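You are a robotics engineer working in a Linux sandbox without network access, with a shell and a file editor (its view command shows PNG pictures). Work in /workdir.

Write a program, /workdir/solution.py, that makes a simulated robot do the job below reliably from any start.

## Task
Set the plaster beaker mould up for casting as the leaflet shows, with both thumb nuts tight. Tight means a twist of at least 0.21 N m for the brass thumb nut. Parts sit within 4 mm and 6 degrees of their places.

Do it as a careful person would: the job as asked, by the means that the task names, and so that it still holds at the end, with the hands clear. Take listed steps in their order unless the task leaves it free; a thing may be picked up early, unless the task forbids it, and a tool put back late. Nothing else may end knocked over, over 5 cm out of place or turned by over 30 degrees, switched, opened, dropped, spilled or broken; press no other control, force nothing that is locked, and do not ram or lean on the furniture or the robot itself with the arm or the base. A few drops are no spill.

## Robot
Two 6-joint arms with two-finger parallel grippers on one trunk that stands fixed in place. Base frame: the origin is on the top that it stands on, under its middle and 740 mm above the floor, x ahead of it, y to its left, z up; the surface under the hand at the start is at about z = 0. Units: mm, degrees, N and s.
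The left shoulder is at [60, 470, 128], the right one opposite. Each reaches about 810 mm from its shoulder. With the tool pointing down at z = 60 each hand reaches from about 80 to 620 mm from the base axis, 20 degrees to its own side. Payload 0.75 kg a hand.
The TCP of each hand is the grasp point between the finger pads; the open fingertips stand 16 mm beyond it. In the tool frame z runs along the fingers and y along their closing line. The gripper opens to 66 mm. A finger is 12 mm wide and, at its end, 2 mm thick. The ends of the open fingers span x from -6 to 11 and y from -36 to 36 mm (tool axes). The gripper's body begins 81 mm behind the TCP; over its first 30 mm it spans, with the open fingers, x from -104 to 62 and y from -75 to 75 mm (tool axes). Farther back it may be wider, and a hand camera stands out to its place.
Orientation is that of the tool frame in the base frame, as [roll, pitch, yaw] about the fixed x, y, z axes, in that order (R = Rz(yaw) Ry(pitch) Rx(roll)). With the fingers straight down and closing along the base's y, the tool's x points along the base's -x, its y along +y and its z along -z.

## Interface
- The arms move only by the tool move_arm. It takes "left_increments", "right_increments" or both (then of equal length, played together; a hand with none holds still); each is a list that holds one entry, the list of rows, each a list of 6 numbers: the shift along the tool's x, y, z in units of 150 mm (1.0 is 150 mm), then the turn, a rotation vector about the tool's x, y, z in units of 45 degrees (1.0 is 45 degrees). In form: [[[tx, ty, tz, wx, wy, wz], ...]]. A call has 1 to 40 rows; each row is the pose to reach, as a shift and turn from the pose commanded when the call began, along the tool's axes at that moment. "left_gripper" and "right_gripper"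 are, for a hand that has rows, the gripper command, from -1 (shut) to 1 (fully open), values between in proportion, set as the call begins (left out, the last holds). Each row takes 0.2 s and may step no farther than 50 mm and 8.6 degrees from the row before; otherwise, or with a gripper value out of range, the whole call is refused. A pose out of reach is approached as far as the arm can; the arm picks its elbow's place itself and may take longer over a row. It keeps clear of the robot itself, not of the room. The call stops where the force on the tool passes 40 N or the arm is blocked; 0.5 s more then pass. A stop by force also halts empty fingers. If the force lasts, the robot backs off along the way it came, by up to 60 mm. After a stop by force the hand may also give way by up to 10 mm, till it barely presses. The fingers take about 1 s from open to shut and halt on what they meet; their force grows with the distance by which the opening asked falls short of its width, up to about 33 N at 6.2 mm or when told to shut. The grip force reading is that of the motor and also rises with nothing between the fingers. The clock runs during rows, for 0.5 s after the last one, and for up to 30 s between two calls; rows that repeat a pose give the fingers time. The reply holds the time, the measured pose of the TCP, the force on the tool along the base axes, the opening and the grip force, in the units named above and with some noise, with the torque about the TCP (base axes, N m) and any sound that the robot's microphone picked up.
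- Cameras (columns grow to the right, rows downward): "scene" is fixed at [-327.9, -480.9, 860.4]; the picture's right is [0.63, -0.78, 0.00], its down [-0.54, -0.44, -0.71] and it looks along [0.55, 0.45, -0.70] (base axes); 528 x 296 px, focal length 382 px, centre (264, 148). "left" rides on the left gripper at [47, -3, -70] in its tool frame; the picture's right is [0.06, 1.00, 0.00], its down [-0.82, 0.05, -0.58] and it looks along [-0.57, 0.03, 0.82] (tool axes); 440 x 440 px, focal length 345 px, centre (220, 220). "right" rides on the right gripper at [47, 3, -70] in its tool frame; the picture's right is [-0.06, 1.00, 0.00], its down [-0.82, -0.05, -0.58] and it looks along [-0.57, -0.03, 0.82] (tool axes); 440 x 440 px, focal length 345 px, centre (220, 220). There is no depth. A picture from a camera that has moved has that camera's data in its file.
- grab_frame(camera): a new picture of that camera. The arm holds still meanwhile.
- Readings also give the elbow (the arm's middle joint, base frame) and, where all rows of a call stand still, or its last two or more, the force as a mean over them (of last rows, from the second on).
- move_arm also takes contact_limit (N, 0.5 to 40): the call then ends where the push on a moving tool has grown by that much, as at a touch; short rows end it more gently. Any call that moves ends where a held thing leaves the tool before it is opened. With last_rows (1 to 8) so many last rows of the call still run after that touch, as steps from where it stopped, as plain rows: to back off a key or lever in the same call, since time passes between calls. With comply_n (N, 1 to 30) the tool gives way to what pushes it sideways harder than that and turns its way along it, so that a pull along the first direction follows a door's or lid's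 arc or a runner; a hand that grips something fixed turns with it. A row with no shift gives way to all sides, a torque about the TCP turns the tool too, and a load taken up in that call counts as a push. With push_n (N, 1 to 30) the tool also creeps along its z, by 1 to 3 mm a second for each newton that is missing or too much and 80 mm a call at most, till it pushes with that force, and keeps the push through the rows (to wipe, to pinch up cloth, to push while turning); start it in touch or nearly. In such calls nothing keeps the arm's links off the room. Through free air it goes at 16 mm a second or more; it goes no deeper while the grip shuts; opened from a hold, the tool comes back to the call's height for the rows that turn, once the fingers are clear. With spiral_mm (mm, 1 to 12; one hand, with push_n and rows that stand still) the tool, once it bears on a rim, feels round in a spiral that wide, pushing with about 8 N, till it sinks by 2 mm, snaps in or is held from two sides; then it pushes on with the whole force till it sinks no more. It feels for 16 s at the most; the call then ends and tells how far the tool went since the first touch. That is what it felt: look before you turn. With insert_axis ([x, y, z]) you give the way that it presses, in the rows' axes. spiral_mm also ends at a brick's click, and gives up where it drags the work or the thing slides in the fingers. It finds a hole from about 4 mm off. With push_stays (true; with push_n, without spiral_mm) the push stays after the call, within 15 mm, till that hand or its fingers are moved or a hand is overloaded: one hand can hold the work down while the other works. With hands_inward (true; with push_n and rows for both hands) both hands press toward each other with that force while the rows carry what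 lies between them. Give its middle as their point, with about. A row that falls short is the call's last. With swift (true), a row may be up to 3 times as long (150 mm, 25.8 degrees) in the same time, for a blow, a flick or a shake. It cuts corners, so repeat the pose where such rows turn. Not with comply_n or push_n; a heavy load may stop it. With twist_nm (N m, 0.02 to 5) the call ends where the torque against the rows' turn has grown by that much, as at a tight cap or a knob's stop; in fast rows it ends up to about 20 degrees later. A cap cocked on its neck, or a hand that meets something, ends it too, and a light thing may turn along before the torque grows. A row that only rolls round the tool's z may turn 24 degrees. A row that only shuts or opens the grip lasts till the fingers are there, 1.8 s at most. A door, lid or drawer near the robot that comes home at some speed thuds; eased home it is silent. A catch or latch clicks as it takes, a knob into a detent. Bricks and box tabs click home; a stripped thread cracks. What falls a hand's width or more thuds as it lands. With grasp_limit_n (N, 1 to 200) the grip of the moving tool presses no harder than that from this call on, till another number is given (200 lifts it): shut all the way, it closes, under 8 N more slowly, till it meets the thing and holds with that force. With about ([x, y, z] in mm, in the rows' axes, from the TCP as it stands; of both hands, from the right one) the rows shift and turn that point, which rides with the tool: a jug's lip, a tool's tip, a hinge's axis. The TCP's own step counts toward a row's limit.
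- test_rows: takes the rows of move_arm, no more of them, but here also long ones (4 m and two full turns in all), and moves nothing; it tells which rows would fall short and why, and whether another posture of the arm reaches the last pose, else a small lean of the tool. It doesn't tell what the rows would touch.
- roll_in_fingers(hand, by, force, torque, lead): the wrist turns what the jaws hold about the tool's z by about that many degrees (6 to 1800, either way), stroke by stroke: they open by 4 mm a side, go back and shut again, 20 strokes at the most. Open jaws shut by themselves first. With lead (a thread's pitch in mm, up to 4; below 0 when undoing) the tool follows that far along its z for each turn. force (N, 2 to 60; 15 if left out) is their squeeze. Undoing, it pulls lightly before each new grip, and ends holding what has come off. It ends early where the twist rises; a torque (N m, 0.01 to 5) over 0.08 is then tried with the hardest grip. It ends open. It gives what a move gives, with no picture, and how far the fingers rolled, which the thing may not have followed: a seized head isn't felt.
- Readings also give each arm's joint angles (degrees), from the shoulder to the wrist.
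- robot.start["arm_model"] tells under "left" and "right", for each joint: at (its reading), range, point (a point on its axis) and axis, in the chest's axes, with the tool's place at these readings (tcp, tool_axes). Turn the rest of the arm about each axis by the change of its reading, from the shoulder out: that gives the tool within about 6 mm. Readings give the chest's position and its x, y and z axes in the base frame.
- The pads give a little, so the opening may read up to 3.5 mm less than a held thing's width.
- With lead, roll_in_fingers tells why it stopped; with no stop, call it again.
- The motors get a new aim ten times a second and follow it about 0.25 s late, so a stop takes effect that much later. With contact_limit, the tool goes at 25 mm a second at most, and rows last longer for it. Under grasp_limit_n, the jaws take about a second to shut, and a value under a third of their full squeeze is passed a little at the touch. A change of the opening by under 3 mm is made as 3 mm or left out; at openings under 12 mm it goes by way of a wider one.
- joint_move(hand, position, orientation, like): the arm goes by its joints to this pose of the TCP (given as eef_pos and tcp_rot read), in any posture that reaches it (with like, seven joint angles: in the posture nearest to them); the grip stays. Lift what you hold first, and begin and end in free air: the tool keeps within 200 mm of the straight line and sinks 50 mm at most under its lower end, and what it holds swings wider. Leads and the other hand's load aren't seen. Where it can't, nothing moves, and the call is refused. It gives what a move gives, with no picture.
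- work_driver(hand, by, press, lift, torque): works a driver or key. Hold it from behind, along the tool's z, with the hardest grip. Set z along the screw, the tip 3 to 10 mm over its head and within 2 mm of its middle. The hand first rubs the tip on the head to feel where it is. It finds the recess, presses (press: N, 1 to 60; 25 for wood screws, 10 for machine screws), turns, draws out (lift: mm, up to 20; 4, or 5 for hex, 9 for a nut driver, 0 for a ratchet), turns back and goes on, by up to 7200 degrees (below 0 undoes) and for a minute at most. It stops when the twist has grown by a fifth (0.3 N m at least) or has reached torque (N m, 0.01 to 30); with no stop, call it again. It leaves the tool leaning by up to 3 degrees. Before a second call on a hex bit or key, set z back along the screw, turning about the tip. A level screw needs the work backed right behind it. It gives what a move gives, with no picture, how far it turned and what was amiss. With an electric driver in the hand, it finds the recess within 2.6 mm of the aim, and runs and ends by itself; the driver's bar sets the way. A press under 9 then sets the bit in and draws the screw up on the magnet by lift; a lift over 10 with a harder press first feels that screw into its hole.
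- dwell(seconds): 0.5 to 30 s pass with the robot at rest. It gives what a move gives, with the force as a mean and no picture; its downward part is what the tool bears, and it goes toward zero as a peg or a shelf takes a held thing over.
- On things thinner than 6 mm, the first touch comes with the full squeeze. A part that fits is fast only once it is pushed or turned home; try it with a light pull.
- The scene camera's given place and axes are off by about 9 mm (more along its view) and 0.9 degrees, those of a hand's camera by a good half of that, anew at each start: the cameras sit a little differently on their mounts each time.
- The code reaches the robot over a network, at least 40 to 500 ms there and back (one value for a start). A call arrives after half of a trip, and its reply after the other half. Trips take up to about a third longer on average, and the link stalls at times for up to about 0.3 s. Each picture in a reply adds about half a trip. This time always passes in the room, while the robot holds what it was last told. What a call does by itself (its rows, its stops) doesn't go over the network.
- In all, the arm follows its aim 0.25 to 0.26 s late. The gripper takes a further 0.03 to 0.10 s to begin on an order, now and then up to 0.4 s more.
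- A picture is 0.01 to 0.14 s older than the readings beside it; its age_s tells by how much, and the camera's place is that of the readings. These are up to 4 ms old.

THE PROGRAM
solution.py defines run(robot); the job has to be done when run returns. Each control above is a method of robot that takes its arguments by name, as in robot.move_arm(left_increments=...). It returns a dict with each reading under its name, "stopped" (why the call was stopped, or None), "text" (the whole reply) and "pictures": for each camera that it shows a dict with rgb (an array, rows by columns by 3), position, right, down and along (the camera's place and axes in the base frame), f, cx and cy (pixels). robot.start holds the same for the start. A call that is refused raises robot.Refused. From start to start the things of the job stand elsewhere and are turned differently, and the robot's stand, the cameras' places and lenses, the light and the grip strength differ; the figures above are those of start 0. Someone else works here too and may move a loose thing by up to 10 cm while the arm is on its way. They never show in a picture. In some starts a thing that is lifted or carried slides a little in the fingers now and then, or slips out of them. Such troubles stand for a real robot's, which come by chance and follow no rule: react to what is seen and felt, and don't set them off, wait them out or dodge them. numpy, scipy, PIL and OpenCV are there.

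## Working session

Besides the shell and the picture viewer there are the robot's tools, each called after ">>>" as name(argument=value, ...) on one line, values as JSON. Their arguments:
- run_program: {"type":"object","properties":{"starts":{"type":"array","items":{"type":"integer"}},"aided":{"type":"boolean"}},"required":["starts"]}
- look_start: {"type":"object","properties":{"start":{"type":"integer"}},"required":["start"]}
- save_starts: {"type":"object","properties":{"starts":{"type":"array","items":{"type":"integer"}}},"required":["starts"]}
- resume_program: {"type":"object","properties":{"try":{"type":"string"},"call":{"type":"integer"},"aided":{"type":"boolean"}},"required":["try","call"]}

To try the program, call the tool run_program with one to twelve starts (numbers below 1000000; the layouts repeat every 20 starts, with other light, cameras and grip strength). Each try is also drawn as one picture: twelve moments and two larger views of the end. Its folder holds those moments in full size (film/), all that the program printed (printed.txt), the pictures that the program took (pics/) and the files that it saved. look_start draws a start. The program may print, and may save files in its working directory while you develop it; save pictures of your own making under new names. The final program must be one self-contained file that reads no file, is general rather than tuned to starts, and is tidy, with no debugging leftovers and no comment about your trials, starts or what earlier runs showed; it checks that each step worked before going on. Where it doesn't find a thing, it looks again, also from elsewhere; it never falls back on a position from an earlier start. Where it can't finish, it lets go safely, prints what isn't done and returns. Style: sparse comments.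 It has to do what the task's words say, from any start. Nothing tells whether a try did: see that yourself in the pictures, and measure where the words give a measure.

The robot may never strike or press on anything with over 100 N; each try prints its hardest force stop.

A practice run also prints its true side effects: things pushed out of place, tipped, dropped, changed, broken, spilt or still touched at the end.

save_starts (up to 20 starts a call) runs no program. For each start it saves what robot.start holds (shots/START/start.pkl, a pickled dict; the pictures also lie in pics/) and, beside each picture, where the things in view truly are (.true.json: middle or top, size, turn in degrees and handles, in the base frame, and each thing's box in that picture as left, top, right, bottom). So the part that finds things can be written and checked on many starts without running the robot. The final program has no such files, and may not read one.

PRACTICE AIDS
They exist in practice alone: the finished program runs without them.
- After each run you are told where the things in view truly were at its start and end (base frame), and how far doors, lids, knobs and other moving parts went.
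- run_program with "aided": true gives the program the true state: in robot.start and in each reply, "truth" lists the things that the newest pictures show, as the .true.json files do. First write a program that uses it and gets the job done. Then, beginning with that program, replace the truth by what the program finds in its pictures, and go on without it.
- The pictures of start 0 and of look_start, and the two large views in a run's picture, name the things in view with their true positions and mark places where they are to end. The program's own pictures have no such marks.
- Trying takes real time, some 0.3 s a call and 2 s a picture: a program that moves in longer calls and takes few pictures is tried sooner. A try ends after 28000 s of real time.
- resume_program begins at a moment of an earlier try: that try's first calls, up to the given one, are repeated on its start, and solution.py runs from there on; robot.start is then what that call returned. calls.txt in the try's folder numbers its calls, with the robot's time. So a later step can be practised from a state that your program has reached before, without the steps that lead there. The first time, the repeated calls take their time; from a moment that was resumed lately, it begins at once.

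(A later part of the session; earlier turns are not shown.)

```bash
cd /workdir; cat src/d_arm.py src/e_hand.py src/f_bench.py
```

```text
# ---------------------------------------------------------------- arms

class Arm:
    """One arm's geometry. Joints are waist, shoulder, elbow, forearm roll, wrist and tool roll."""

    # Joint offsets, camera mount, sag of shoulder and elbow, the arm's own mount.
    ERROR_SPREAD = [1, 0.6, 0.6, 3, 2.5, 2.5, 4, 4, 6, 0.5, 0.5, 0.5, 0.3, 0.3, 4, 4, 3, 0.3, 0.3, 0.1]
    LOWEST = np.array([-150, -70, 26, -80, 15, -164])
    HIGHEST = np.array([150, 63, 160, 80, 118, 164])

    def __init__(self, side, start):
        self.side = side
        model = start["arm_model"][side]
        _, shoulder, _, elbow, _, wrist, _ = np.array(model["point"], float)
        self.shoulder = shoulder + start["chest position"]
        self.upper, self.fore, self.hand = norm(elbow - shoulder), norm(wrist - elbow), norm(model["tcp"] - wrist)
        self.crook = np.degrees(np.arccos(unit(elbow - shoulder)[2])) - model["at"][1]
        self.errors = np.zeros(len(self.ERROR_SPREAD))
        self.read(start)
        self.given_mount = inv(self.forward(self.joints)) @ camera_pose(start["pictures"][side])
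        self.balance = np.ones(3, np.float32)

    def read(self, reply):
        side = self.side
        turn = Rotation.from_euler("xyz", reply[side + "_tcp_rot"], degrees=True).as_rotvec(degrees=True)
        self.joints = self.inverse(pose(reply[side + "_eef_pos"], turn))
        self.angles = [float(a) for a in reply[side + "_joint angles"]]
        self.width = float(reply[side + "_width"])
        self.force = np.array(reply[side + "_wrist_force"], float)
        self.torque = np.array(reply[side + "_torque"], float)

    def links(self, q):
        q = np.moveaxis(np.asarray(q, float), -1, 0)
        waist = spin(2, q[0])
        elbow = self.shoulder + (waist @ spin(1, q[1] + self.crook))[..., :3, 2] * self.upper
        T = waist @ spin(1, q[1] + q[2])
        wrist = elbow + T[..., :3, 2] * self.fore
        T = T @ spin(2, q[3]) @ spin(1, q[4]) @ spin(2, q[5])
        T[..., :3, 3] = wrist + T[..., :3, 2] * self.hand
        return elbow, wrist, T

    def forward(self, q):
        return self.links(q)[2]

    def inverse(self, T):
        w = T[..., :3, 3] - self.hand * T[..., :3, 2] - self.shoulder
        span = norm(w, axis=-1)
        waist = np.degrees(np.arctan2(w[..., 1], w[..., 0]))
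        slant = np.arccos(w[..., 2] / span)
        upper, fore = (np.degrees(slant + s * np.arccos(np.clip((a * a + span ** 2 - b * b) / (2 * a * span), -1, 1)))
                       for s, a, b in ((-1, self.upper, self.fore), (1, self.fore, self.upper)))
        M = np.swapaxes(spin(2, waist) @ spin(1, fore), -1, -2) @ T
        hand = np.degrees([np.arctan2(M[..., 1, 2], M[..., 0, 2]), np.arccos(np.clip(M[..., 2, 2], -1, 1)),
                           np.arctan2(M[..., 2, 1], -M[..., 2, 0])])
        return np.stack([waist, upper - self.crook, fore - upper + self.crook, *hand], -1)

    def misreading(self, q, errors):
        upper, fore = np.sin(np.radians(q[..., 1] + self.crook)), np.sin(np.radians(q[..., 1] + q[..., 2]))
        return errors[..., :6] + (errors[..., 12] * (upper + 0.7 * fore - 1))[..., None] * np.eye(6)[1] \
            + (errors[..., 13] * (fore - 1))[..., None] * np.eye(6)[2]

    def mount(self, errors=None):
        return self.given_mount @ nudge((self.errors if errors is None else errors)[..., 6:12])

    def stand(self, errors):
        return pose(self.shoulder) @ nudge(errors[..., 14:]) @ pose(-self.shoulder)

    def tool(self, q=None, errors=None):
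        """Where the tool truly is at the joint readings q."""
        q, errors = self.joints if q is None else q, self.errors if errors is None else errors
        return self.stand(errors) @ self.forward(q + self.misreading(q, errors))

    def camera(self, q, errors=None):
        return self.tool(q, errors) @ self.mount(errors)

    def solve(self, T):
        """The joint readings at which the tool truly is at T."""
        q = self.inverse(inv(self.stand(self.errors)) @ T)
        return q - self.misreading(q, self.errors)

    def reaches(self, q, spare=0):
        return ((q >= self.LOWEST + spare * np.array([1, 1, 4, 1, 1, 1])) & (q <= self.HIGHEST - spare)).all(-1)

    def strain(self, q):
        """Grows as the joints near their ends."""
        return (np.maximum(0, 2 - np.minimum(q - self.LOWEST, self.HIGHEST - q) / 10) ** 2).sum(-1)

    def bearing(self, place):
        way = place - self.shoulder
        return spin(2, np.degrees(np.arctan2(way[..., 1], way[..., 0])))

    def leaning(self, T):
        """The joints for the poses T, each leant as little as the arm's reach asks."""
        leans = np.array(sorted(range(-30, 52, 3), key=abs)).reshape(-1, *[1] * (T.ndim - 2))
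        pivot = pose(point(T, (0, 0, 20))) @ self.bearing(T[..., :3, 3])
        q = self.solve(pivot @ spin(1, -leans) @ inv(pivot) @ T)
        return np.take_along_axis(q, self.reaches(q).argmax(0)[None, ..., None], 0)[0]


class Stopped(Trouble):
    """A move ended before its end."""


def blend(A, B, shares):
    return A @ nudge(np.asarray(shares)[:, None] * between(A, B))


def eased(steps):
    t = np.arange(1, steps + 1) / steps
    return t * t * (3 - 2 * t) * 0.8 + 0.2 * t


class Hand(Arm):
    """Moves one arm. Its joints sag, and stick until the command leads them by a certain angle."""

    def __init__(self, robot, side):
        super().__init__(side, robot.start)
        self.robot, self.other, self.held = robot, None, None
        self.aim, self.aim_known = self.forward(self.joints), False
        self.learnt = np.zeros((2, 6))

    def lead(self, q, way):
        """How far the command has to lie from the joints q to move them that way."""
        load = np.sin(np.radians(q[..., 1:2] + self.crook)) * np.eye(6)[1]
        sag, stick = (0, 0.76, 0.3, 0, 0.05, 0) + 1.2 * load, (0.18, 0.8, 0.35, 0.1, 0.2, 0.2) + 0.5 * load
        if self.held:
            fore = np.sin(np.radians(q[..., 1:2] + q[..., 2:3]))
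            sag = sag + self.held.kind.weight * (0.06 * load + fore * (0, 0.06, 0.02, 0, 0, 0))
        return self.learnt[0] - sag + way * (stick + self.learnt[1])

    def call(self, control, **arguments):
        try:
            reply = getattr(self.robot, control)(**arguments)
        except self.robot.Refused as refusal:
            raise Trouble(f"a move was refused: {refusal}") from refusal
        self.read(reply)
        self.other.read(reply)
        return reply

    def take_aim(self):
        """Makes the commanded pose known, in free air."""
        T = self.forward(self.joints + self.lead(self.joints, 0))
        self.call("joint_move", hand=self.side, position=T[:3, 3].tolist(), like=self.angles,
                  orientation=Rotation.from_matrix(T[:3, :3]).as_euler("xyz", degrees=True).tolist())
        self.aim, self.aim_known = T, True

    def play(self, aims, opening=None, **options):
        if opening is not None:
            options[self.side + "_gripper"] = float(np.clip(opening / WIDEST * 2 - 1, -1, 1))
        rows = []
        for A, B in zip([self.aim, *aims], aims):
            change = between(A, B)
            steps = int(max(norm(change[:3]) / 48, norm(change[3:]) / 8.3)) + 1
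            rows += list(blend(A, B, np.arange(1, steps + 1) / steps))
        while rows:
            changes = between(self.aim, np.array(rows[:40]))
            count = np.argmax(np.r_[norm(changes[:, 3:], axis=1) > 168, True])
            options[self.side + "_increments"] = [(changes[:count] / np.repeat([150, 45], 3)).tolist()]
            reply = self.call("move_arm", **options)
            self.aim, rows = rows[count - 1], rows[count:]
            if reply["stopped"] or "out of reach" in reply["text"]:
                for hand in (self, self.other):
                    hand.aim, hand.aim_known = hand.forward(hand.joints), False
                raise Stopped(reply["stopped"] or "out of reach")

    def follow(self, path, **options):
        """Goes through a list of joint readings."""
        path = np.vstack([self.joints, path])
        if not self.reaches(path[-1], -2) or self.reaches(self.joints) and not self.reaches(path, -3).all():
            raise Trouble(f"a place is out of the {self.side} arm's reach")
        ways = np.sign(np.diff(path, axis=0))
        ways = np.vstack([ways[0], ways])
        before = self.inverse(self.aim)
        commands = np.where(np.ptp(path, axis=0) > 0.03, path + self.lead(path, ways), before)
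        slack = abs(commands[0] - before).max() > 0.8
        rest = norm(np.ptp(path, axis=0)) > 3
        self.play(self.forward([*commands[0 if slack else 1:], *[commands[-1]] * int(rest)]), **options)
        moved = abs(path[-1] - path[max(0, len(path) - 3)]) > 0.03
        surprise = np.clip(path[-1] - self.joints, -0.5, 0.5) * moved
        self.learnt[0] = self.learnt[0] * (0.7 if rest else 1) + 0.3 * surprise
        self.learnt[1] = np.clip(self.learnt[1] + 0.08 * surprise * ways[-1], -0.1, 0.5)

    def swing(self, *legs, pace=40, **options):
        """Goes along legs of joint readings, slowing down at the end of each."""
        path = [self.joints]
        for leg in filter(len, legs):
            corners = np.vstack([path[-1], leg])
            T = self.forward(np.linspace(corners[:-1], corners[1:], 9))
            change = between(T[:-1], T[1:])
            way = np.r_[0, np.maximum(norm(change[..., :3], axis=2), 5 * norm(change[..., 3:], axis=2)).sum(0).cumsum()]
            if way[-1] > 0.5:
                stops = way[-1] * eased(int(1.3 * way[-1] / pace) + 2)
                path += list(np.transpose([np.interp(stops, way, joint) for joint in corners.T]))
        self.follow(path[1:] or path, **options)

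    def slide(self, T, pace=15, **options):
        """Goes along a straight line to the true pose T."""
        change = between(self.tool(), T)
        steps = int(1.3 * max(norm(change[:3]), 2 * norm(change[3:])) / pace) + 1
        self.follow(self.solve(blend(self.tool(), T, eased(steps))), **options)

    def steer(self, miss):
        """The shift of the command that takes a small miss out. The waist's slack has to be crossed for it."""
        frame = spin(2, self.joints[0])[:3, :3]
        out, aside, _ = miss @ frame
        way = np.sign(aside) * (abs(aside) > 0.3)
        slack = np.radians(self.joints[0] + 0.15 * way - self.inverse(self.aim)[0])
        slack *= norm((self.aim[:3, 3] - self.shoulder)[:2])
        return frame @ (0.7 * out, way * max(way * (aside + slack), 0.7 * abs(aside)), 0)

    def wiggle(self, size, down):
        """Sinks while the wrist circles and twists, so that a part that bears on a rim finds its way in."""
        a = np.linspace(0, 4 * np.pi, 17)[1:]
        turns = np.c_[np.zeros((16, 3)), np.cos(a), np.sin(a), 1.6 * np.sin(1.5 * a)]
        turns *= np.degrees(size / self.hand) * np.minimum(1, 2 * np.sin(a / 4))[:, None]
        self.play(self.forward(self.inverse(raised(self.aim, -down * a / a[-1])) + turns))

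    def lower(self, target, tip, entry, home, until, wiggles=(1.8, 3, 4.5), push=1.5, stride=2.5):
        """Steps down through the poses target(height), to the height until or till it bears with that push.

        Above the height entry, the tool's point tip is kept on its way. Held up above the height home, it wiggles.
        """
        heights, free, wiggles = [np.inf, np.inf], [self.force[2]], list(wiggles)
        for _ in range(70):
            height = (point(self.tool(), tip) - point(target(0), tip))[2]
            heights.append(height)
            bears = self.force[2] - np.median(free) > push + (0 if heights[-3] - height < 0.6 * stride else 8.5)
            if height < until + 0.5 or bears and (height < home or not wiggles):
                return
            if bears:
                self.wiggle(wiggles.pop(0), 1)
                continue
            moving = heights[-2] - height > 0.4 * stride
            free += [self.force[2]] * int(moving)
            down = 2 * stride if home + 6 < height < entry - 6 else np.clip(height - until, 1.5, stride)
            miss = np.clip(point(target(height - down), tip) - point(self.tool(), tip), -2, 2)
            self.play([pose(self.steer(miss) * (moving and height > entry - 1) - down * UP) @ self.aim])

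    def relax(self):
        self.play([self.forward(self.joints + self.lead(self.joints, 0))])

    def grip(self, opening, **options):
        self.play([self.aim] * 4, opening, **options)
        for _ in range(4):
            before = self.width
            if abs(before - opening) > 3:
                self.call("dwell", seconds=0.5)
            if abs(self.width - before) < 1:
                return

    def look(self):
        view = View(self, self.robot.grab_frame(camera=self.side)["pictures"][self.side])
        self.joints = view.joints
        return view

    def posture(self, bearing, radius, height, lean):
        """Joints for a pose around the shoulder; the bearing counts toward the other arm."""
        turn = spin(2, -np.sign(self.shoulder[1]) * bearing)
        return self.inverse(pose(self.shoulder * FLAT) @ turn @ pose((radius, 0, height)) @ spin(1, -lean) @ DOWN)


# ---------------------------------------------------------------- finding things

CELL, CUBE = 5.0, 6.0
AREA_LOW, AREA_CELLS, CUBES = np.array([-20.0, -620.0]), (130, 250), (108, 208, 36)


def plan_view(views, colour, height):
    """Over a grid at that height, how far the views agree on the colour."""
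    total, count = np.zeros((2, *AREA_CELLS[::-1]), np.float32)
    grid = np.array([[CELL, 0, AREA_LOW[0]], [0, CELL, AREA_LOW[1]], [0, 0, height], [0, 0, 1]])
    cells = np.indices(total.shape)
    for view in views:
        lens = np.array([[view.focal, 0, view.centre[0], 0], [0, view.focal, view.centre[1], 0], [0, 0, 1, 0]])
        H = lens @ inv(view.camera) @ grid
        shown, alike = (cv2.warpPerspective(np.float32(image), H, AREA_CELLS, flags=cv2.WARP_INVERSE_MAP)
                        for image in (view.free, view.colours[colour]))
        shown *= H[2, 0] * cells[1] + H[2, 1] * cells[0] + H[2, 2] > 20
        total, count = total + shown * alike, count + shown
    return (total + 0.1) / (count + 0.4)


def candidates(shape, views, rest, turns, most, others=()):
    """The poses, as turns and shifts of the pose rest, at which the shape's colour shows best."""
    poses = spin(2, np.asarray(turns, float)) @ rest
    spots = np.rint(apply(poses, np.vstack([shape.inner, shape.around])) / (CELL, CELL, 8)).astype(int)
    signs = [1] * len(shape.inner) + [-0.5] * len(shape.around)
    rim = abs(spots[..., :2]).max()
    vacant = np.ones(AREA_CELLS[::-1], np.float32)
    for other in others:
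        behind = [(-12, 210 * s, 0) for s in SIDES] + [(300, 210 * s, 0) for s in SIDES]
        outline = (apply(other.pose, behind if other.shape is LEAFLET else other.shape.inner)[:, :2] - AREA_LOW) / CELL
        cv2.fillConvexPoly(vacant, cv2.convexHull(np.int32(outline.round())), 0)
    layers = {z: np.pad(vacant * plan_view(views, shape.colour, 8 * z), rim, constant_values=0.25)
              for z in np.unique(spots[..., 2])}
    score = np.array([sum(sign * layers[z][rim + y:, rim + x:][:AREA_CELLS[1], :AREA_CELLS[0]]
                          for sign, (x, y, z) in zip(signs, spot)) for spot in spots]) / len(shape.inner)
    found = []
    while len(found) < most and score.max() > 0.3:
        k, y, x = np.unravel_index(score.argmax(), score.shape)
        found.append((score[k, y, x], pose((*(AREA_LOW + CELL * np.array([x, y])), 0)) @ poses[k]))
        score[np.arange(k - 4, k + 5) % len(poses), max(y - 4, 0):y + 5, max(x - 4, 0):x + 5] = 0
    return found


def best_views(shape, views, T, screens, most=3):
    def worth(view):
        near = norm(view.camera[:3, 3] - T[:3, 3])
        shown = view.free[view.index(view.pixels(apply(inv(view.camera) @ T, shape.inner)))].mean()
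        return shown > 0.2 and shown * len(Fit(shape, [view], T, np.ones(6), screens).samples(2000)[0]) / near

    ranked = sorted(((worth(view), k) for k, view in enumerate(views)), reverse=True)[:most]
    return [views[k] for value, k in ranked if value > 0.3 * ranked[0][0]]


def hull(shape, views, others):
    """Over a grid of cubes, how far the views agree on the shape's colour where no other thing accounts for it."""
    cubes = np.float32(np.moveaxis(np.indices(CUBES), 0, -1) * CUBE + (*AREA_LOW, CUBE / 2))
    total, count = np.zeros((2, *CUBES), np.float32)
    for view in views:
        back, alike = np.float32(inv(view.camera)), view.colours[shape.colour].copy()
        for other in others:
            p, covered = apply(back @ other.pose, other.shape.outer), np.zeros(alike.shape, np.uint8)
            if (p[:, 2] > 30).sum() > 2:
                cv2.fillConvexPoly(covered, cv2.convexHull(np.int32(view.pixels(p[p[:, 2] > 30]))), 1)
            if other.shape is LEAFLET or (alike * covered).sum() > 0.3 * covered.sum():
                alike[covered > 0] = np.minimum(alike[covered > 0], 0.45)
        p = cubes @ back[:3, :3].T + back[:3, 3]
        at = view.index(view.pixels(p))
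        shown = view.free[at] & (p[..., 2] > 30)
        total, count = total + shown * alike[at], count + shown
    score = total / (count + 0.7)
    for other in others:
        score[score > 0.2] *= other.shape.distance(apply(inv(other.pose), cubes[score > 0.2])) > -1
    return cubes, score


def tumbled(shape, views, others, most):
    """The poses, any way up and at any height, at which the shape's colour shows best."""
    random = np.random.default_rng(0)
    cubes, score = hull(shape, views, others)
    padded, inner = np.pad(score, 1), shape.inner - shape.middle

    def merit(T):
        at = np.clip(np.rint((apply(T, inner) - cubes[0, 0, 0]) / CUBE), -1, CUBES).astype(int) + 1
        return padded[at[..., 0], at[..., 1], at[..., 2]].mean(-1)

    odds = np.float64(score.ravel()) ** 8 + 1e-12
    T = pose(cubes.reshape(-1, 3)[random.choice(len(odds), 6000, p=odds / odds.sum())],
             Rotation.from_quat(random.normal(size=(6000, 4))).as_rotvec(degrees=True))
    T = T @ pose(-random.choice(inner, len(T)))
    T = T[np.argsort(-merit(T))[:300]]
    for size in np.geomspace(1, 0.15, 14):
        spread = size * np.repeat([shape.size / 20, 16], 3) * (np.arange(12) > 0)[:, None]
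        tries = T[:, None] @ nudge(random.normal(size=(len(T), 12, 6)) * spread)
        T = tries[np.arange(len(T)), merit(tries).argmax(1)]
    merits, T, found = merit(T), T @ pose(-shape.middle), []
    least = max(0.3, 0.75 * merits.max())
    while len(found) < most and merits.max() > least:
        found.append(T[merits.argmax()])
        merits[shape.distance(apply(inv(found[-1]) @ T, shape.outer)).max(1) < 2 + shape.size / 25] = 0
    return found


def search(shape, views, others, turns, any_way=False):
    """The fits of a shape that lies somewhere in the views, apart from the other things, the best first."""
    found = candidates(shape, views, pose(BOARD_TOP * UP), turns, 6, others)
    guesses = [(T, seed) for score, T in found if score > 0.7 * found[0][0] for seed in range(2)]
    guesses += [(T, 0) for T in (tumbled(shape, views, others, 24) if any_way else [])]
    doubt, fits = [5, 5, 4, 20, 20, 1] if shape is NUT else [5, 5, 4, 6, 6, 5], []
    for T, seed in guesses:
        chosen = best_views(shape, views, T, others)
        if chosen:
            fits.append(Fit(shape, chosen, T, doubt, others).explore(seed=seed).adjust())
    if any_way:
        for fit in sorted(fits, key=lambda fit: -fit.quality)[:6]:
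            fits.append(Fit(shape, [view for view, _, _ in fit.views], fit.pose, doubt, others).explore().adjust())
    fits = [fit for fit in fits if all((other.shape.distance(apply(inv(other.pose) @ fit.pose, shape.inner)) < 0).mean() < 0.3
                                       for other in others)]
    return sorted((fit for fit in fits if fit.count > shape.size), key=lambda fit: -fit.quality)


class Calibration:
    """Both arms' errors and the base's place, kept together in one Kalman filter."""

    VIEW_DOUBT = np.diag([0.4, 0.4, 0.5, 0.12, 0.12, 0.1]) ** 2

    def __init__(self, arms):
        size = len(Arm.ERROR_SPREAD)
        self.slots = {arm.side: slice(size * k, size * k + size) for k, arm in enumerate(arms)}
        self.x = np.zeros(2 * size + 3)
        self.doubt = np.diag(np.square(2 * Arm.ERROR_SPREAD + [20, 20, 6]))
        for arm in arms:
            arm.errors = self.x[self.slots[arm.side]]

    def base(self, x=None):
        x = self.x if x is None else x
        return pose(x[..., -3:-1] @ np.eye(3)[:2] + BOARD_TOP * UP) @ spin(2, x[..., -1])

    def loosen(self, shift, turn):
        self.doubt[-3:, -3:] += np.diag([shift, shift, turn]) ** 2

    @staticmethod
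    def slope(model, x):
        T = model(x + 0.01 * np.eye(len(x) + 1, len(x), -1))
        return between(T[0], T[1:]).T / 0.01

    def update(self, model, seen, certainty, noise):
        noise = noise + inv(certainty / 3 + 1e-4 * np.eye(6))
        x = self.x
        for _ in range(4):
            J = self.slope(model, x)
            gain = self.doubt @ J.T @ inv(J @ self.doubt @ J.T + noise)
            x = self.x + gain @ (between(model(x), seen) + J @ (x - self.x))
        self.x[:] = x
        self.doubt = self.doubt - gain @ J @ self.doubt
        self.doubt = (self.doubt + self.doubt.T) / 2

    def see_fingers(self, views):
        arm, view = views[0].arm, copy(views[0])
        view.rgb, view.free = np.minimum(np.max([v.rgb for v in views], 0), 110), view.frame
        fits = [Fit(Fingers(view.width), [view], arm.tool(view.joints), [6, 6, 6, 0.5, 0.5, 0.5])
                .explore(9, 400, seed).adjust() for seed in range(4)]
        fit = max(fits, key=lambda f: f.support)
        if fit.support < 0.6:
            raise Trouble(f"the {arm.side} camera doesn't show its fingers")
        self.update(lambda x: inv(arm.mount(x[..., self.slots[arm.side]])), inv(view.camera) @ fit.pose,
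                    fit.certainty, np.diag([0.1, 0.1, 0.1, 0.3, 0.3, 0.3]) ** 2)
        arm.balance = GROUND / np.median(np.vstack([v.rgb[v.free] for v in views]), 0)
        return fit

    def see_base(self, view, screens=()):
        def model(x):
            return inv(view.arm.camera(view.joints, x[..., self.slots[view.arm.side]])) @ self.base(x)

        def best_fit():
            J = self.slope(model, self.x)
            doubt = 2 * (J @ self.doubt @ J.T + self.VIEW_DOUBT)
            rounds, tries, seeds = (10, 400, 4) if np.trace(doubt) > 30 else (4, 150, 1)
            return max((Fit(BASE, [view], self.base(), doubt, screens).explore(rounds, tries, seed).adjust()
                        for seed in range(seeds)), key=lambda fit: fit.support)

        fit, before = best_fit(), self.doubt.copy()
        if fit.count > 150 and (fit.support < 0.6 or fit.x @ inv(fit.doubt) @ fit.x > 9):
            self.loosen(8, 4)
            moved = best_fit()
            fit, self.doubt = (moved, self.doubt) if moved.support > max(0.6, fit.support - 0.02) else (fit, before)
        if fit.support < 0.5 or fit.count < 60:
            return None
        self.update(model, inv(view.camera) @ fit.pose, fit.certainty, self.VIEW_DOUBT)
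        return fit
```

```bash
cd /workdir; cat src/g_plan.py
```

```text
# ---------------------------------------------------------------- parts

HOVER, APPROACH, RELAY_COST = 10, 34, 12
FROM_BELOW, FROM_BESIDE = pose(), spin(0, 90)


class Pinch:
    """One way to grip a part. A place is the part's point at the fingers' point pad, and the tool's heading there."""

    def __init__(self, places, width, opening, lean=36, pad=(2.7, 0, 11), facing=DOWN):
        self.width, self.opening = width, opening
        options = list(product(places, (0, 180), range(-lean, lean + 1, 6)))
        self.grips = np.array([pose(at) @ spin(2, turn) @ facing @ spin(2, roll) @ spin(1, lean) @ inv(pose(pad))
                               for (*at, turn), roll, lean in options])
        self.costs = np.array([abs(lean / 14) ** 2.7 + (point(spin(2, -turn), at)[0] / 15) ** 2
                               for (*at, turn), _, lean in options])


class Kind:
    """How a part is handled. The first pinch seats it, the others are for righting it.

    Entry is the height above its seat from which its neighbours guide it, drop that at which it is let go.
    Rests are the spans of tilt at which it may be laid down.
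    """

    def __init__(self, shape, symmetry, pinches, entry, rests, drop=0, weight=0.5, squeeze=200):
        self.shape, self.pinches, self.rests = shape, pinches, rests
        self.entry, self.drop, self.weight, self.squeeze = entry, drop, weight, squeeze
        self.twins = spin(2, np.arange(symmetry) * 360 / symmetry)
        self.turns = np.arange(0, 360 / symmetry, 5) if symmetry <= 2 else np.zeros(1)


KINDS = {
    "foot block": Kind(FOOT, 2, [Pinch([(0, 0, 27, turn) for turn in range(0, 180, 10)], 49, 66)],
                       8, [(0, 20)], weight=3.0),
    "half": Kind(HALF, 1, [Pinch([(0, 32.2, 69, 0)], 14, 34, 48, (2.4, 0, 3)),
                           Pinch([(38 * s, 5, 36, 180) for s in SIDES], 29, 46, 48, facing=FROM_BESIDE)]
                 + [Pinch([(44 * s, 22, 34, 0)], 44, 60, 48, facing=spin(1, -90 * s)) for s in SIDES],
                 13, [(0, 14), (80, 100)], weight=2.8),
    "hoop": Kind(HOOP, 2, [Pinch([(x, 43, 15, 0) for x in (-20, 0, 20)] + [(53, y, 15, 90) for y in (-24, 0, 24)], 6, 22),
                           Pinch([(0, 42, 9, 0), (52, 0, 9, -90)], 18, 36, facing=FROM_BESIDE)],
                 37, [(0, 58)], drop=21),
    "collar": Kind(COLLAR, 24, [Pinch([(0, 24.2, 28, 0)], 21, 37, 48, (2.5, 0, 6)),
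                                Pinch([(0, 0, 3, 0)], 48, 64, 54, (2.7, 0, 13), FROM_BELOW)],
                   10, [(0, 25), (80, 103)], weight=1.4),
    "bar": Kind(BAR, 2, [Pinch([(x, 0, 7.5, 0) for x in range(0, 46, 15)], 44, 60),
                         Pinch([(0, 17, 6, 0)], 12, 30, facing=FROM_BESIDE)], 36.5, [(0, 58)]),
    "nut": Kind(NUT, 24, [Pinch([(0, 0, 11.5, 0)], 29, 44, 60, (0, 0, 9)),
                          Pinch([(0, 0, 9, 0)], 29, 44, 54, (2.7, 0, 12), FROM_BELOW)], 17, [(0, 25), (80, 103)]),
    "funnel": Kind(FUNNEL, 24, [Pinch([(0, 0, 46, 0)], 56, 66, 48), Pinch([(0, 0, 10, 0)], 22, 40, 60, facing=FROM_BELOW)],
                   20, [(0, 7), (66, 110)], squeeze=10),
}


class Part(Thing):
    def __init__(self, name):
        self.name, self.kind, self.lost = name, KINDS[name], True
        self.pinch = self.kind.pinches[0]
        super().__init__(self.kind.shape, pose(-1000 * UP))

    def found(self, where):
        if self.shape in (HOOP, BAR) and tilt(where) > 90:
            where = where @ pose(2 * self.shape.middle) @ spin(0, 180)
        self.put(where)
        self.lost = False

    def nearest_twin(self, goal):
        """Its pose, turned within its symmetry as near to the goal as it comes."""
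        turn, period = heading(inv(self.pose) @ goal), 360 / len(self.kind.twins)
        return self.pose @ spin(2, turn if period < 180 else period * round(turn / period))


# ---------------------------------------------------------------- planning

def gripper_balls(width):
    """Balls that fill the gripper, as rows of centre (tool frame) and radius."""
    balls = []
    for back in (1, 4, 8, 14, 22, 32, 44, 58, 74):
        flare = min(back, 52)
        radius = 1 + 0.17 * flare
        balls += [(x, side * (width / 2 + 0.09 * flare + radius), FINGER_TIP - back, radius + 0.03 * flare)
                  for x in np.linspace(radius - 2.3 - 0.36 * flare, 7.8 + 0.3 * flare - radius, 3) for side in SIDES]
    balls += [(x, y, -87, 21) for x in (-10, 10) for y in range(-60, 61, 20)]
    balls += [(x, 0, -81, 19) for x in (36, 50)]
    balls += [(x, y, z, 22) for x in (-90, -66) for y in (-11, 11) for z in (-99, -122)]
    return np.array(balls + [(0, 0, z, 45) for z in (-125, -160, -200)])


class Room:
    """The things on the bench, and the ways among them."""

    FAR = 40.0

    def __init__(self, hands):
        self.hands, self.level = hands, []
        self.fixtures = [Thing(TRUNK, pose())] + [Thing(COLUMN, pose(hand.shoulder * FLAT)) for hand in hands]
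        self.things = []

    def besides(self, *things):
        return [thing for thing in self.things if thing not in things and not thing.lost]

    def gap(self, points, radii, things):
        """The least distance, up to FAR, from each set of balls to the things."""
        radii = np.broadcast_to(radii, points.shape[:-1])
        gaps = np.full(radii.shape, self.FAR)
        for thing in things + self.fixtures:
            p = apply(inv(thing.pose), points)
            near = np.maximum(thing.shape.lo - p, p - thing.shape.hi).max(-1) - radii < gaps
            if near.any():
                gaps[near] = np.minimum(gaps[near], thing.shape.distance(p[near]) - radii[near])
        return gaps.min(-1)

    def tool_gap(self, T, width, things, floor=0):
        balls = gripper_balls(width)
        points = apply(T, balls[:, :3])
        above = points[..., 2] - balls[:, 3]
        above = np.where(balls[:, 2] < -10, above - BOARD_TOP, self.FAR * (above > floor))
        return np.minimum(self.gap(points, balls[:, 3], things), above.min(-1))

    def arm_gap(self, hand, q):
        """The room around the forearm, the gripper and what it holds, at the joints q."""
        things, T = self.besides(hand.held), hand.tool(q)
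        gaps = [self.tool_gap(T, hand.width if hand.held else WIDEST, things),
                self.gap(np.linspace(*hand.links(q)[:2], 8, axis=-2), 35, things)]
        if hand.held:
            gaps.append(self.gap(apply(T @ hand.held.local, hand.held.shape.outer), 3, things))
        return np.min(gaps, 0)

    def detour(self, hand, stations):
        """The stations of a carry, shifted sideways so that the part passes beside other things and not over them."""
        part, way = hand.held, (stations[-1] - stations[0])[:3, 3] * FLAT
        shifts, aside = np.arange(-180, 181, 15), unit(np.cross(UP, way))
        T = pose(np.outer(shifts, aside)) @ stations[:, None]
        outline = apply(T @ part.local, part.shape.outer)
        outline[..., 2] += BOARD_TOP - outline[..., 2].min(-1, keepdims=True)
        beyond = np.maximum(np.min(self.level, 0) - T[..., :2, 3], T[..., :2, 3] - np.max(self.level, 0)).max(-1)
        prices = 1 + 8 * step(self.gap(outline, 0, self.besides(part)), 28, 0) ** 2 + 30 * step(beyond, 30, 150) ** 2 \
            + 30 * ~hand.reaches(hand.solve(T), 1) + 30 * step(self.tool_gap(raised(T, 60), hand.width, []), 35, 15)
        change = abs(shifts[:, None] - shifts)
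        strides = np.hypot(norm(way) / len(stations), change) + 1e4 * (change > 30)
        totals, choices = 1e6 * abs(shifts), []
        for price in prices[1:]:
            costs = totals + strides * price[:, None]
            totals, choices = costs.min(1), [costs.argmin(1)] + choices
        chosen = [len(shifts) // 2]
        for choice in choices:
            chosen.insert(0, choice[chosen[0]])
        smooth = np.r_[0, np.convolve(shifts[chosen], (0.25, 0.5, 0.25), "valid"), 0]
        return pose(np.outer(smooth, aside)) @ stations

    def route(self, hand, q, roundabout=True):
        """A low way to the joints q that has room, as legs of joints: up, across and down."""
        ends = hand.tool(np.array([hand.joints, q]))
        length = norm(ends[0, :2, 3] - ends[1, :2, 3])
        stations = hand.tool(np.linspace(hand.joints, q, int(max(length / 15, abs(q - hand.joints).max() / 8)) + 2))
        roundabout = roundabout and hand.held and length > 80
        stations = self.detour(hand, stations) if roundabout else stations
        hang = apply(hand.held.local, hand.held.shape.outer) @ -stations[:, 2, :3].T if hand.held else 80
        heights = np.arange(max(ends[:, 2, 3].min(), (BOARD_TOP + 22 + np.max(hang)) * (length > 50)), 400, 12)
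        grid = hand.leaning(raised(stations[:, None], heights - stations[:, 2, 3:]))
        room = np.where(hand.reaches(grid), np.minimum(self.arm_gap(hand, grid), 20), -np.inf)
        level = (room - 0.05 * heights).argmax(1)
        level[[0, -1]] = np.maximum(level[[0, -1]], abs(heights - ends[:, 2, 3:]).argmin(1))
        level = np.max([level, np.r_[level[1:], 0], np.r_[0, level[:-1]]], 0)
        level = np.minimum(np.maximum.accumulate(level), np.maximum.accumulate(level[::-1])[::-1])
        level = abs(np.arange(len(heights)) - level[:, None] + 99 * (room < room.max(1, keepdims=True) - 10)).argmin(1)
        if room[np.arange(len(grid)), level].min() < np.clip(room[0].max() - 12, -20, 5):
            if roundabout:
                return self.route(hand, q, False)
            raise Trouble("there is no free way")
        up, down = (hand.leaning(raised(T, np.arange(10, heights[k] - T[2, 3], 10)))
                    for T, k in zip(ends, level[[0, -1]]))
        T = hand.tool(grid[np.arange(len(grid)), level])
        T[0], T[-1] = T[0] if len(up) else ends[0], T[-1] if len(down) else ends[1]
        across = hand.solve(np.concatenate([blend(A, B, [0, 0.33, 0.67]) for A, B in zip(T, T[1:])] + [T[-1:]]))
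        return up, across, [*down[::-1], q] if len(down) else []

    def effort(self, hand, part, T, opening, rise=30, floor=BOARD_TOP, spare=3):
        """What it costs to hold the part with the tool at the poses T; infinite where it can't be done."""
        q, high = hand.solve(T), hand.solve(raised(T, rise))
        able = hand.reaches(q, spare) & hand.reaches(high, spare) & hand.reaches(hand.solve(backed(T, APPROACH))) \
            & (T[..., 2, 2] < -0.4)
        costs = np.full(able.shape, np.inf)
        if able.any():
            T = T[able]
            ways = np.array([T, raised(T, 15), raised(T, 35), *raised(backed(T, APPROACH), [[0], [30], [60], [95]])])
            gaps = self.tool_gap(ways, opening, self.besides(part), floor)
            gap = np.minimum(gaps[0] + 1.5, gaps[1:].min(0)) + 3 - spare
            costs[able] = np.where(gap > 1, 30 / np.maximum(gap, 1), np.inf) + hand.strain(high[able]) \
                + (tilt(T @ DOWN) / 25) ** 2 + (5 * T[:, 2, 1]) ** 2
        return costs

    def taking(self, hand, part, where, pinch):
        """The effort of taking the part at that pose, by twin and grip."""
        floor = min(apply(where, part.shape.outer)[:, 2].min(), BOARD_TOP)
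        return self.effort(hand, part, where @ part.kind.twins[:, None] @ pinch.grips, pinch.opening, floor=floor)

    def seating(self, hand, part, goal, grips, spare=3):
        """The effort of seating the part, by twin and grip."""
        kind = part.kind
        T = raised(goal, kind.drop) @ kind.twins[:, None] @ grips
        return self.effort(hand, part, T, kind.pinches[0].opening, kind.entry + HOVER - kind.drop, spare=spare)

    def places(self, part, hands, count):
        """The roomiest places on the level board in easy reach of the hands, some way apart."""
        board = cv2.convexHull(np.float32(self.level))
        grid = np.array(list(product(*(np.arange(lo, hi, 15) for lo, hi in zip(board.min(0)[0], board.max(0)[0])), [30])))
        inset = np.array([cv2.pointPolygonTest(board, (float(x), float(y)), True) for x, y, _ in grid])
        reach = norm(grid[:, None, :2] - [hand.shoulder[:2] for hand in hands], axis=2)
        merit = self.gap(grid[:, None], part.shape.size / 3, self.besides(part)) + 3 * np.minimum(inset, 10) \
            - abs(reach - 400).max(1) / 4
        places = []
        for _ in range(count):
            places.append(grid[merit.argmax()] * FLAT + BOARD_TOP * UP)
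            merit[norm(grid - grid[merit.argmax()], axis=1) < 35] = -np.inf
        return np.array(places)

    def spots(self, part, places, turns):
        """The free poses of the part at the places, turned as given, with what their lack of room costs."""
        outline = apply(turns, part.shape.outer)
        poses = (pose(places[:, None] - np.c_[outline.mean(1)[:, :2], outline[..., 2].min(1)]) @ turns).reshape(-1, 4, 4)
        gaps = self.gap(apply(poses, np.vstack([part.shape.outer, part.shape.middle])), 0, self.besides(part))
        return poses[gaps > 12], 60 / gaps[gaps > 12]

    def laying(self, hand, part, places, grip, opening, steepest=180):
        """The cost and the pose of laying the part down in that grip, as nearly upright as can be."""
        sways = (-36, 0, 36) if part.shape in (HOOP, BAR) else (0,)
        sway, lean = np.array(list(product(sways, range(-60, 61, 3)))).T
        turns = DOWN @ spin(0, sway) @ spin(1, lean) @ inv(grip)
        fitting = np.any([(lo <= tilt(turns)) & (tilt(turns) <= min(hi, steepest)) for lo, hi in part.kind.rests], 0)
        order = np.argsort((tilt(turns) / 2 + (lean / 25) ** 2)[fitting])
        for turn in turns[fitting][order][:12:2]:
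            spots, costs = self.spots(part, places, spin(2, np.arange(0, 360, 30)) @ turn)
            costs = costs + self.effort(hand, part, spots @ grip, opening) + tilt(turn) / 2
            if np.isfinite(costs).any():
                return costs.min(), spots[costs.argmin()]
        return np.inf, None

    def plan(self, part, goal):
        """The hand, the pinch and the grip to take the part with, and a spot to lay it on at first if need be."""
        kind, pinch = part.kind, part.kind.pinches[0]
        takes = [self.taking(hand, part, part.pose, pinch) + pinch.costs for hand in self.hands]
        seats = [self.seating(hand, part, goal, pinch.grips).min(0) for hand in self.hands]
        plans = [(take + seat, hand, pinch, None) for hand, take, seat in zip(self.hands, takes, seats)]

        def best():
            return min(plans, key=lambda plan: plan[0].min())

        if best()[0].min() > np.min(takes) + np.min(seats + pinch.costs) + RELAY_COST:
            needed = [hand for hand, take, seat in zip(self.hands, takes, seats)
                      if take.min() <= np.min(takes) or (seat + pinch.costs).min() <= np.min(seats + pinch.costs)]
            for spot, cramp in zip(*self.spots(part, self.places(part, needed, 8), spin(2, kind.turns[::6]))):
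                there = [self.taking(hand, part, spot, pinch).min(0) for hand in self.hands]
                rest = np.min(np.add(there, seats) + pinch.costs) + RELAY_COST + cramp
                plans += [(take + put + rest, hand, pinch, spot) for hand, take, put in zip(self.hands, takes, there)]
        if best()[0].min() > 5 * RELAY_COST:
            for hand, pinch in product(self.hands, kind.pinches):
                take = self.taking(hand, part, part.pose, pinch) + pinch.costs
                places, steepest = self.places(part, [hand], 6), max(tilt(part.pose) - 30, 4)
                for k in np.argsort(take.min(0))[:24]:
                    if take[:, k].min() + 2 * RELAY_COST < best()[0].min():
                        cost, spot = self.laying(hand, part, places, pinch.grips[k], pinch.opening, steepest)
                        only = np.where(np.arange(len(pinch.grips)) == k, cost + 2 * RELAY_COST, np.inf)
                        plans.append((take + only, hand, pinch, spot))
        costs, hand, pinch, spot = best()
        if np.isinf(costs.min()):
            raise Trouble(f"no grip takes the {part.name} to its place")
        twin, grip = np.unravel_index(costs.argmin(), costs.shape)
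        return hand, pinch, kind.twins[twin] @ pinch.grips[grip], spot

    def plan_strokes(self, nut):
        """The hand, the grip at a stroke's start and the stroke's angle for turning a nut clockwise."""
        twins, pinch, plans = nut.kind.twins, nut.kind.pinches[0], []
        T = nut.pose @ twins[:, None] @ pinch.grips
        for hand, steps in product(self.hands, (12, 8, 6)):
            costs, roll = self.effort(hand, nut, T, pinch.opening, 20, spare=2) + pinch.costs, hand.solve(T)[..., 5]
            costs = np.mean([np.roll(costs, k, 0) for k in range(steps + 1)], 0) + 60 / steps
            costs[np.roll(roll, steps, 0) < roll] = np.inf
            twin, grip = np.unravel_index(costs.argmin(), costs.shape)
            plans.append((costs.min(), hand, twins[twin] @ pinch.grips[grip], steps * 360 / len(twins)))
        cost, *plan = min(plans, key=lambda plan: plan[0])
        if np.isinf(cost):
            raise Trouble("no hand can turn the nut")
        return plan
```

```bash
cd /workdir; cat src/h_eyes.py; cat dev/tail.py dev/build.sh
```

```text
# ---------------------------------------------------------------- looking

REST = (0, 200, 300, -18)
SURVEY = [(35, 200, 300, -18), (70, 200, 300, -18), (70, 380, 290, -10), (48, 380, 290, -10), (25, 350, 290, -14)]
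GOOD_FIT = 0.52


def upright(T, about):
    """The pose T, turned about that point of it till its z is up."""
    centre, axis = pose(point(T, about)), unit(np.cross(T[:3, 2], UP))
    return centre @ pose(turn=axis * tilt(T)) @ inv(centre) @ T


def leaflets(views):
    return [Thing(LEAFLET, where) for _, where in candidates(LEAFLET, views, spin(1, 27), range(-20, 21, 2), 1)]


class Scout(Room):
    """Moves the cameras about and keeps the room's picture up to date."""

    def __init__(self, hands):
        super().__init__(hands)
        self.calibration = Calibration(hands)
        self.base = Thing(BASE, self.calibration.base(), self.calibration.base)

    def go(self, hand, q, **options):
        self.park(hand.other)
        self.travel(hand, q, **options)

    def park(self, hand):
        if abs(hand.joints - hand.posture(*REST)).max() > 10:
            self.travel(hand, hand.posture(*REST))

    def travel(self, hand, q, opening=None):
        """Goes by a free way. The fingers take the opening once they are up."""
        up, across, down = self.route(hand, q)
        if len(up) and opening is not None and abs(opening - hand.width) > 3:
            hand.swing(up)
            up = []
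        if not hand.aim_known:
            hand.swing(up, across, opening=opening)
            hand.take_aim()
            up, across = [], across[-1:]
        hand.swing(up, across, down, opening=opening)

    def view_of(self, hand, target, distances, worth):
        """Looks at the target from the free place that is worth most, by its camera pose and joints."""
        lean, sway, roll, distance = np.array(list(product(range(-20, 50, 5), range(-30, 31, 10),
                                                           range(-135, 136, 45), distances))).T
        T = hand.bearing(target) @ spin(1, -lean) @ spin(0, sway) @ DOWN @ spin(2, roll)
        cameras = T @ hand.mount()
        T[:, :3, 3] = target - cameras[:, :3, 3] - distance[:, None] * (cameras[:, :3, :3] @ (0, -0.12, 0.99))
        q = hand.solve(T)
        q = q[hand.reaches(q, 3)]
        for k in np.argsort(-worth(hand.camera(q), q))[:300]:
            if self.arm_gap(hand, q[k]) > 35:
                self.go(hand, q[k], opening=WIDEST)
                return [hand.look()]
        return []

    def another_view(self, hand, thing, target, distance, views):
        """Looks at a thing's place from near by, where nothing is in the way, and unlike the views so far."""
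        spots = target + 0.2 * thing.shape.size * spin(2, np.arange(0, 360, 90))[:, :3, 0]

        def worth(cameras, q):
            eyes = cameras[:, :3, 3]
            value = -norm((q - hand.joints) * (1, 1, 1, 1, 1, 0.3), axis=1) - 150 * step(unit(eyes - target)[:, 2], 0.7, 0)
            for view in views:
                value -= 150 * step(unit(eyes - target) @ unit(view.camera[:3, 3] - target), 0.6, 1)
            for other, spot in product(self.besides(thing), spots):
                back = inv(other.pose)
                value -= 25 * other.shape.hides(apply(back, eyes), point(back, spot))
            return value

        return self.view_of(hand, target, distance * np.array([1, 1.15, 1.3]), worth)

    def views_round(self, thing, target, distance, count):
        views = []
        for hand in sorted(count * self.hands, key=lambda hand: norm(hand.shoulder - target)):
            views += self.another_view(hand, thing, target, distance, views) if len(views) < count else []
        return views

    def bench_views(self, thing):
        return [view for side, (x, y) in product(SIDES, [(200, 330), (430, 330), (430, 90), (200, 90)])
                for view in self.views_round(thing, np.array([x, y * side, 30.0]), 300, 1)]

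    def overview(self, shift=0):
        views = []
        for hand in self.hands:
            self.park(hand.other)
            self.park(hand)
            for bearing, *place in SURVEY:
                hand.swing([hand.posture(bearing + shift, *place)])
                views.append(hand.look())
            hand.swing([hand.posture(*REST)])
        return views

    def survey(self):
        for hand in self.hands:
            rest = hand.posture(*REST)
            hand.swing([np.r_[hand.joints[0], rest[1:5], hand.joints[5]]], [rest])
            hand.take_aim()
        views = []
        for shift in (0, 8, -8):
            views += self.overview(shift)
            try:
                for hand in self.hands:
                    self.calibration.see_fingers([view for view in views if view.arm is hand])
                self.find_base(views)
                return views
            except Trouble as trouble:
                failure = trouble
        raise failure

    def find_base(self, views):
        found = candidates(PLATE, views, pose(BOARD_TOP * UP), range(0, 180, 4), 1)
        if not found:
            raise Trouble("the base is not in sight")
        self.calibration.x[-3:] = *found[0][1][:2, 3], heading(found[0][1])
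        self.things = [self.base] + leaflets(views)
        close = []
        for hand, (roll, lean) in product(self.hands, [(-135, 25), (-45, 10), (45, 10), (135, 25)]):
            for view in self.view_of(hand, point(self.base.pose, 48 * UP), (300, 330, 360), lambda _, q: -abs(
                    q[:, 5] - roll) - abs(180 - q[:, [1, 2, 4]].sum(1) - lean) - 0.4 * abs(q[:, 3])):
                close.append((view, self.calibration.see_base(view)))
        for view in [view for view, fit in close if not fit] + views:
            self.calibration.see_base(view)
        if {view.arm for view, fit in close if fit} != set(self.hands):
            raise Trouble("the base doesn't show clearly")
        views += [view for view, _ in close]
        self.things = [self.base] + leaflets(views)
        self.level += list(apply(self.base.pose, PLATE.inner)[:, :2])

    def find_label(self, views):
        """Turns the base's frame so that the label is on its -y side."""
        faces = np.array([[(x, 69.8 * side, z) for x in range(-40, 41, 5) for z in (8, 12)] for side in SIDES])

        def size(cameras, side):
            eye = point(inv(self.base.pose) @ cameras, (0, 0, 0)) - (0, 70 * side, 10)
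            return 7000 * side * eye[..., 1] / norm(eye, axis=-1) ** 2

        for attempt in range(5):
            vote = 0
            for view, (side, face) in product(views, zip(SIDES, faces)):
                camera, spots = view.camera, apply(self.base.pose, face)
                at = view.index(view.pixels(apply(inv(camera), spots)))
                shown = view.free[at]
                for thing in self.besides(self.base):
                    shown &= ~thing.shape.hides(apply(inv(thing.pose), spots), point(inv(thing.pose), camera[:3, 3]), -3)
                vote += side * max(0, size(camera, side) - 5) * (shown * (2 * view.colours["blue"][at] - 1)).mean()
            if abs(vote) > 1.5:
                self.calibration.x[-1] += 180 * (vote < 0)
                return
            side = SIDES[(self.base.pose[0, 1] < 0) ^ (attempt // 2 % 2)]
            target = point(self.base.pose, (0, 70 * side, 10))
            hand = sorted(self.hands, key=lambda h: -size(pose(h.shoulder), side))[attempt % 2]
            views += self.view_of(hand, target, (220, 270, 320), lambda cameras, _: size(cameras, side))
        raise Trouble("the base's label doesn't show")

    def levelled(self, fit, others):
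        """The fitted pose, or the level one next to it if that suits as well."""
        if tilt(fit.pose) > 25:
            return fit.pose
        level = Fit(fit.shape, [view for view, _, _ in fit.views], upright(fit.pose, fit.shape.hi * UP),
                    [3, 3, 3, 0.2, 0.2, fit.doubt[5, 5] ** 0.5], others).adjust()
        return level.pose if level.quality > fit.quality - 0.04 else fit.pose

    def find_parts(self, views, parts):
        order = [FOOT, HALF, COLLAR, BAR, HOOP, FUNNEL, NUT]
        self.things += parts
        for part in sorted(parts, key=lambda part: order.index(part.shape)):
            for fit in search(part.shape, views, self.besides(), part.kind.turns)[:1]:
                if fit.quality > GOOD_FIT:
                    part.found(self.levelled(fit, self.besides()))
            for fit in search(RING, views, self.besides(), [0])[:1] if part.shape is FUNNEL else []:
                if fit.quality > GOOD_FIT:
                    self.things.append(Thing(RING, self.levelled(fit, self.besides())))
        self.level += [thing.middle[:2] for thing in self.besides() if tilt(thing.pose) < 2 and thing.pose[2, 3] > 8]

    def relocate(self, part):
        """Finds a lost part, looking where it was and then all over the bench."""
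        def hunt(views):
            return search(part.shape, views, self.besides(), part.kind.turns, True) if views else []

        views, tried = self.views_round(part, part.middle, 270, 2) if part.middle[2] > -100 else [], []
        for attempt in range(5):
            views += self.bench_views(part) if attempt == 1 else []
            places = [point(fit.pose, part.shape.middle) for fit in hunt(views) if fit.quality > 0.35]
            for place in [place for place in places if all(norm(place - other) > 40 for other in tried)][:1]:
                close = self.views_round(part, place, 130 + 0.55 * part.shape.size, 3)
                for fit in hunt(close)[:1]:
                    _log("hunt %.2f/%d" % (fit.quality, len(fit.views)), fit=fit)
                    if fit.quality > GOOD_FIT and len(fit.views) > 1:
                        return part.found(self.levelled(fit, self.besides()))
                views, tried = views + close, tried + [place]
        raise Trouble(f"the {part.name} is not in sight")

    def check_base(self):
        """Looks at the base, and for it if it has gone from its place. Returns the views."""
        for _ in range(3):
            self.calibration.loosen(1, 0.5)
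            views = self.views_round(self.base, point(self.base.pose, 80 * UP), 270, 2)
            if any([self.calibration.see_base(view, self.besides(self.base)) for view in views]):
                return views
            for _, T in candidates(PLATE, self.overview(), pose(BOARD_TOP * UP), range(0, 180, 4), 1):
                self.calibration.x[-3:] += *(T - self.base.pose)[:2, 3], (heading(inv(self.base.pose) @ T) + 90) % 180 - 90
                self.calibration.loosen(15, 6)
        raise Trouble("the base is not in sight")

    def refit(self, part, views, shift, turn, guesses=()):
        """The part's best fit near its known pose or near one of the guesses."""
        doubt, fits = [shift] * 3 + [turn, turn, turn if len(part.kind.turns) > 1 else 0.01], []
        for guess, seed in product([part.pose, *guesses], range(3)):
            fit = Fit(part.shape, views, guess, doubt, self.besides(part))
            fits.append(fit.explore(seed=seed).adjust() if seed else fit.adjust((8, 5, 3, 2)))
        return max(fits, key=lambda fit: fit.quality - 0.005 * np.sum(np.square(fit.x / doubt)))



import pickle as _pk, time as _tm, traceback as _tb
_L=[];_F=[]
class _Rec:
    def __init__(s,robot):
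        s._r=robot;s.start=robot.start;s.Refused=robot.Refused;_L.append(('start',{},s._slim(robot.start)))
    def _slim(s,r):
        r=dict(r)
        if r.get('pictures'): r['pictures']={k:{a:b for a,b in p.items() if a!='rgb'} for k,p in r['pictures'].items()}
        return r
    def __getattr__(s,name):
        f=getattr(s._r,name)
        def g(**kw):
            import sys;fr=sys._getframe(1);who=[]
            while fr and fr.f_code.co_name!='run': who.append(fr.f_code.co_name);fr=fr.f_back
            try: r=f(**kw)
            except s.Refused as e:
                _L.append((name,kw,str(e)));raise
            _L.append((name,kw,dict(s._slim(r),who=who)));return r
        return g
def _wrap(cls,name,after):
    f=getattr(cls,name)
    def w(*a,**k):
        r=f(*a,**k);after(r,*a);return r
    setattr(cls,name,w)
def _sn(shape): return next(k for k,v in globals().items() if v is shape)
def _fit(tag,f):
    if f is None: _F.append(dict(tag=tag,n=len(_L)-1,shape=None));return
    _F.append(dict(tag=tag,n=len(_L)-1,shape=_sn(f.shape),pose=f.pose,guess=f.guess,q=f.quality,support=f.support,count=f.count,x=f.x,doubt=f.doubt,cal=_J[0].calibration.x.copy(),caldoubt=_J[0].calibration.doubt.copy(),level=_J[0].level,
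        balance=[h.balance for h in _J[0].hands],things=[(_sn(t.shape),t.pose) for t in _J[0].things],views=[(v.n,v.width) for v,b,s in f.views]))
def _who():
    import sys;return sys._getframe(3).f_code.co_name
_J=[]
_wrap(View,'__init__',lambda r,s,*a:setattr(s,'n',len(_L)-1))
_wrap(Scout,'__init__',lambda r,s,*a:_J.append(s))
_wrap(Scout,'refit',lambda r,*a:_fit(_who(),r))
_wrap(Calibration,'see_base',lambda r,*a:_fit('base',r))
_T=[];_S=Counter()
def _log(*a,loud=0,fit=None):
    t=' '.join(map(str,a));_T.append('%d %s'%(len(_L)-1,t));_S[t.split()[0]]+=1
    if fit:_fit(t.split()[0],fit)
    if t.startswith('DONE'):print('%s@%d p%d l%d s%d|'%(t[5:9],len(_L),_S['plan'],_S['low'],_S['saw']),end='');_S.clear()
    if loud:print('<%d %s>'%(len(_L)-1,t),end='')
_run=run
def run(robot):
    try: _run(_Rec(robot))
    except Exception: print(*[f"{f.name}:{f.lineno}" for f in _tb.extract_tb(__import__("sys").exc_info()[2])][2:],_tb.format_exc().strip().split("\n")[-1][:200])
    finally: open('log.txt','w').write('\n'.join(_T)+'\n');_pk.dump(_L,open('trace.pkl','wb'));_pk.dump(_F,open('fits.pkl','wb'))
cd /workdir; if [ $# -gt 0 ]; then cat src/*.py "$@" > solution.py; else cat src/*.py | grep -v '^ *_log(' > solution.py; fi; python3 -m py_compile solution.py
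```

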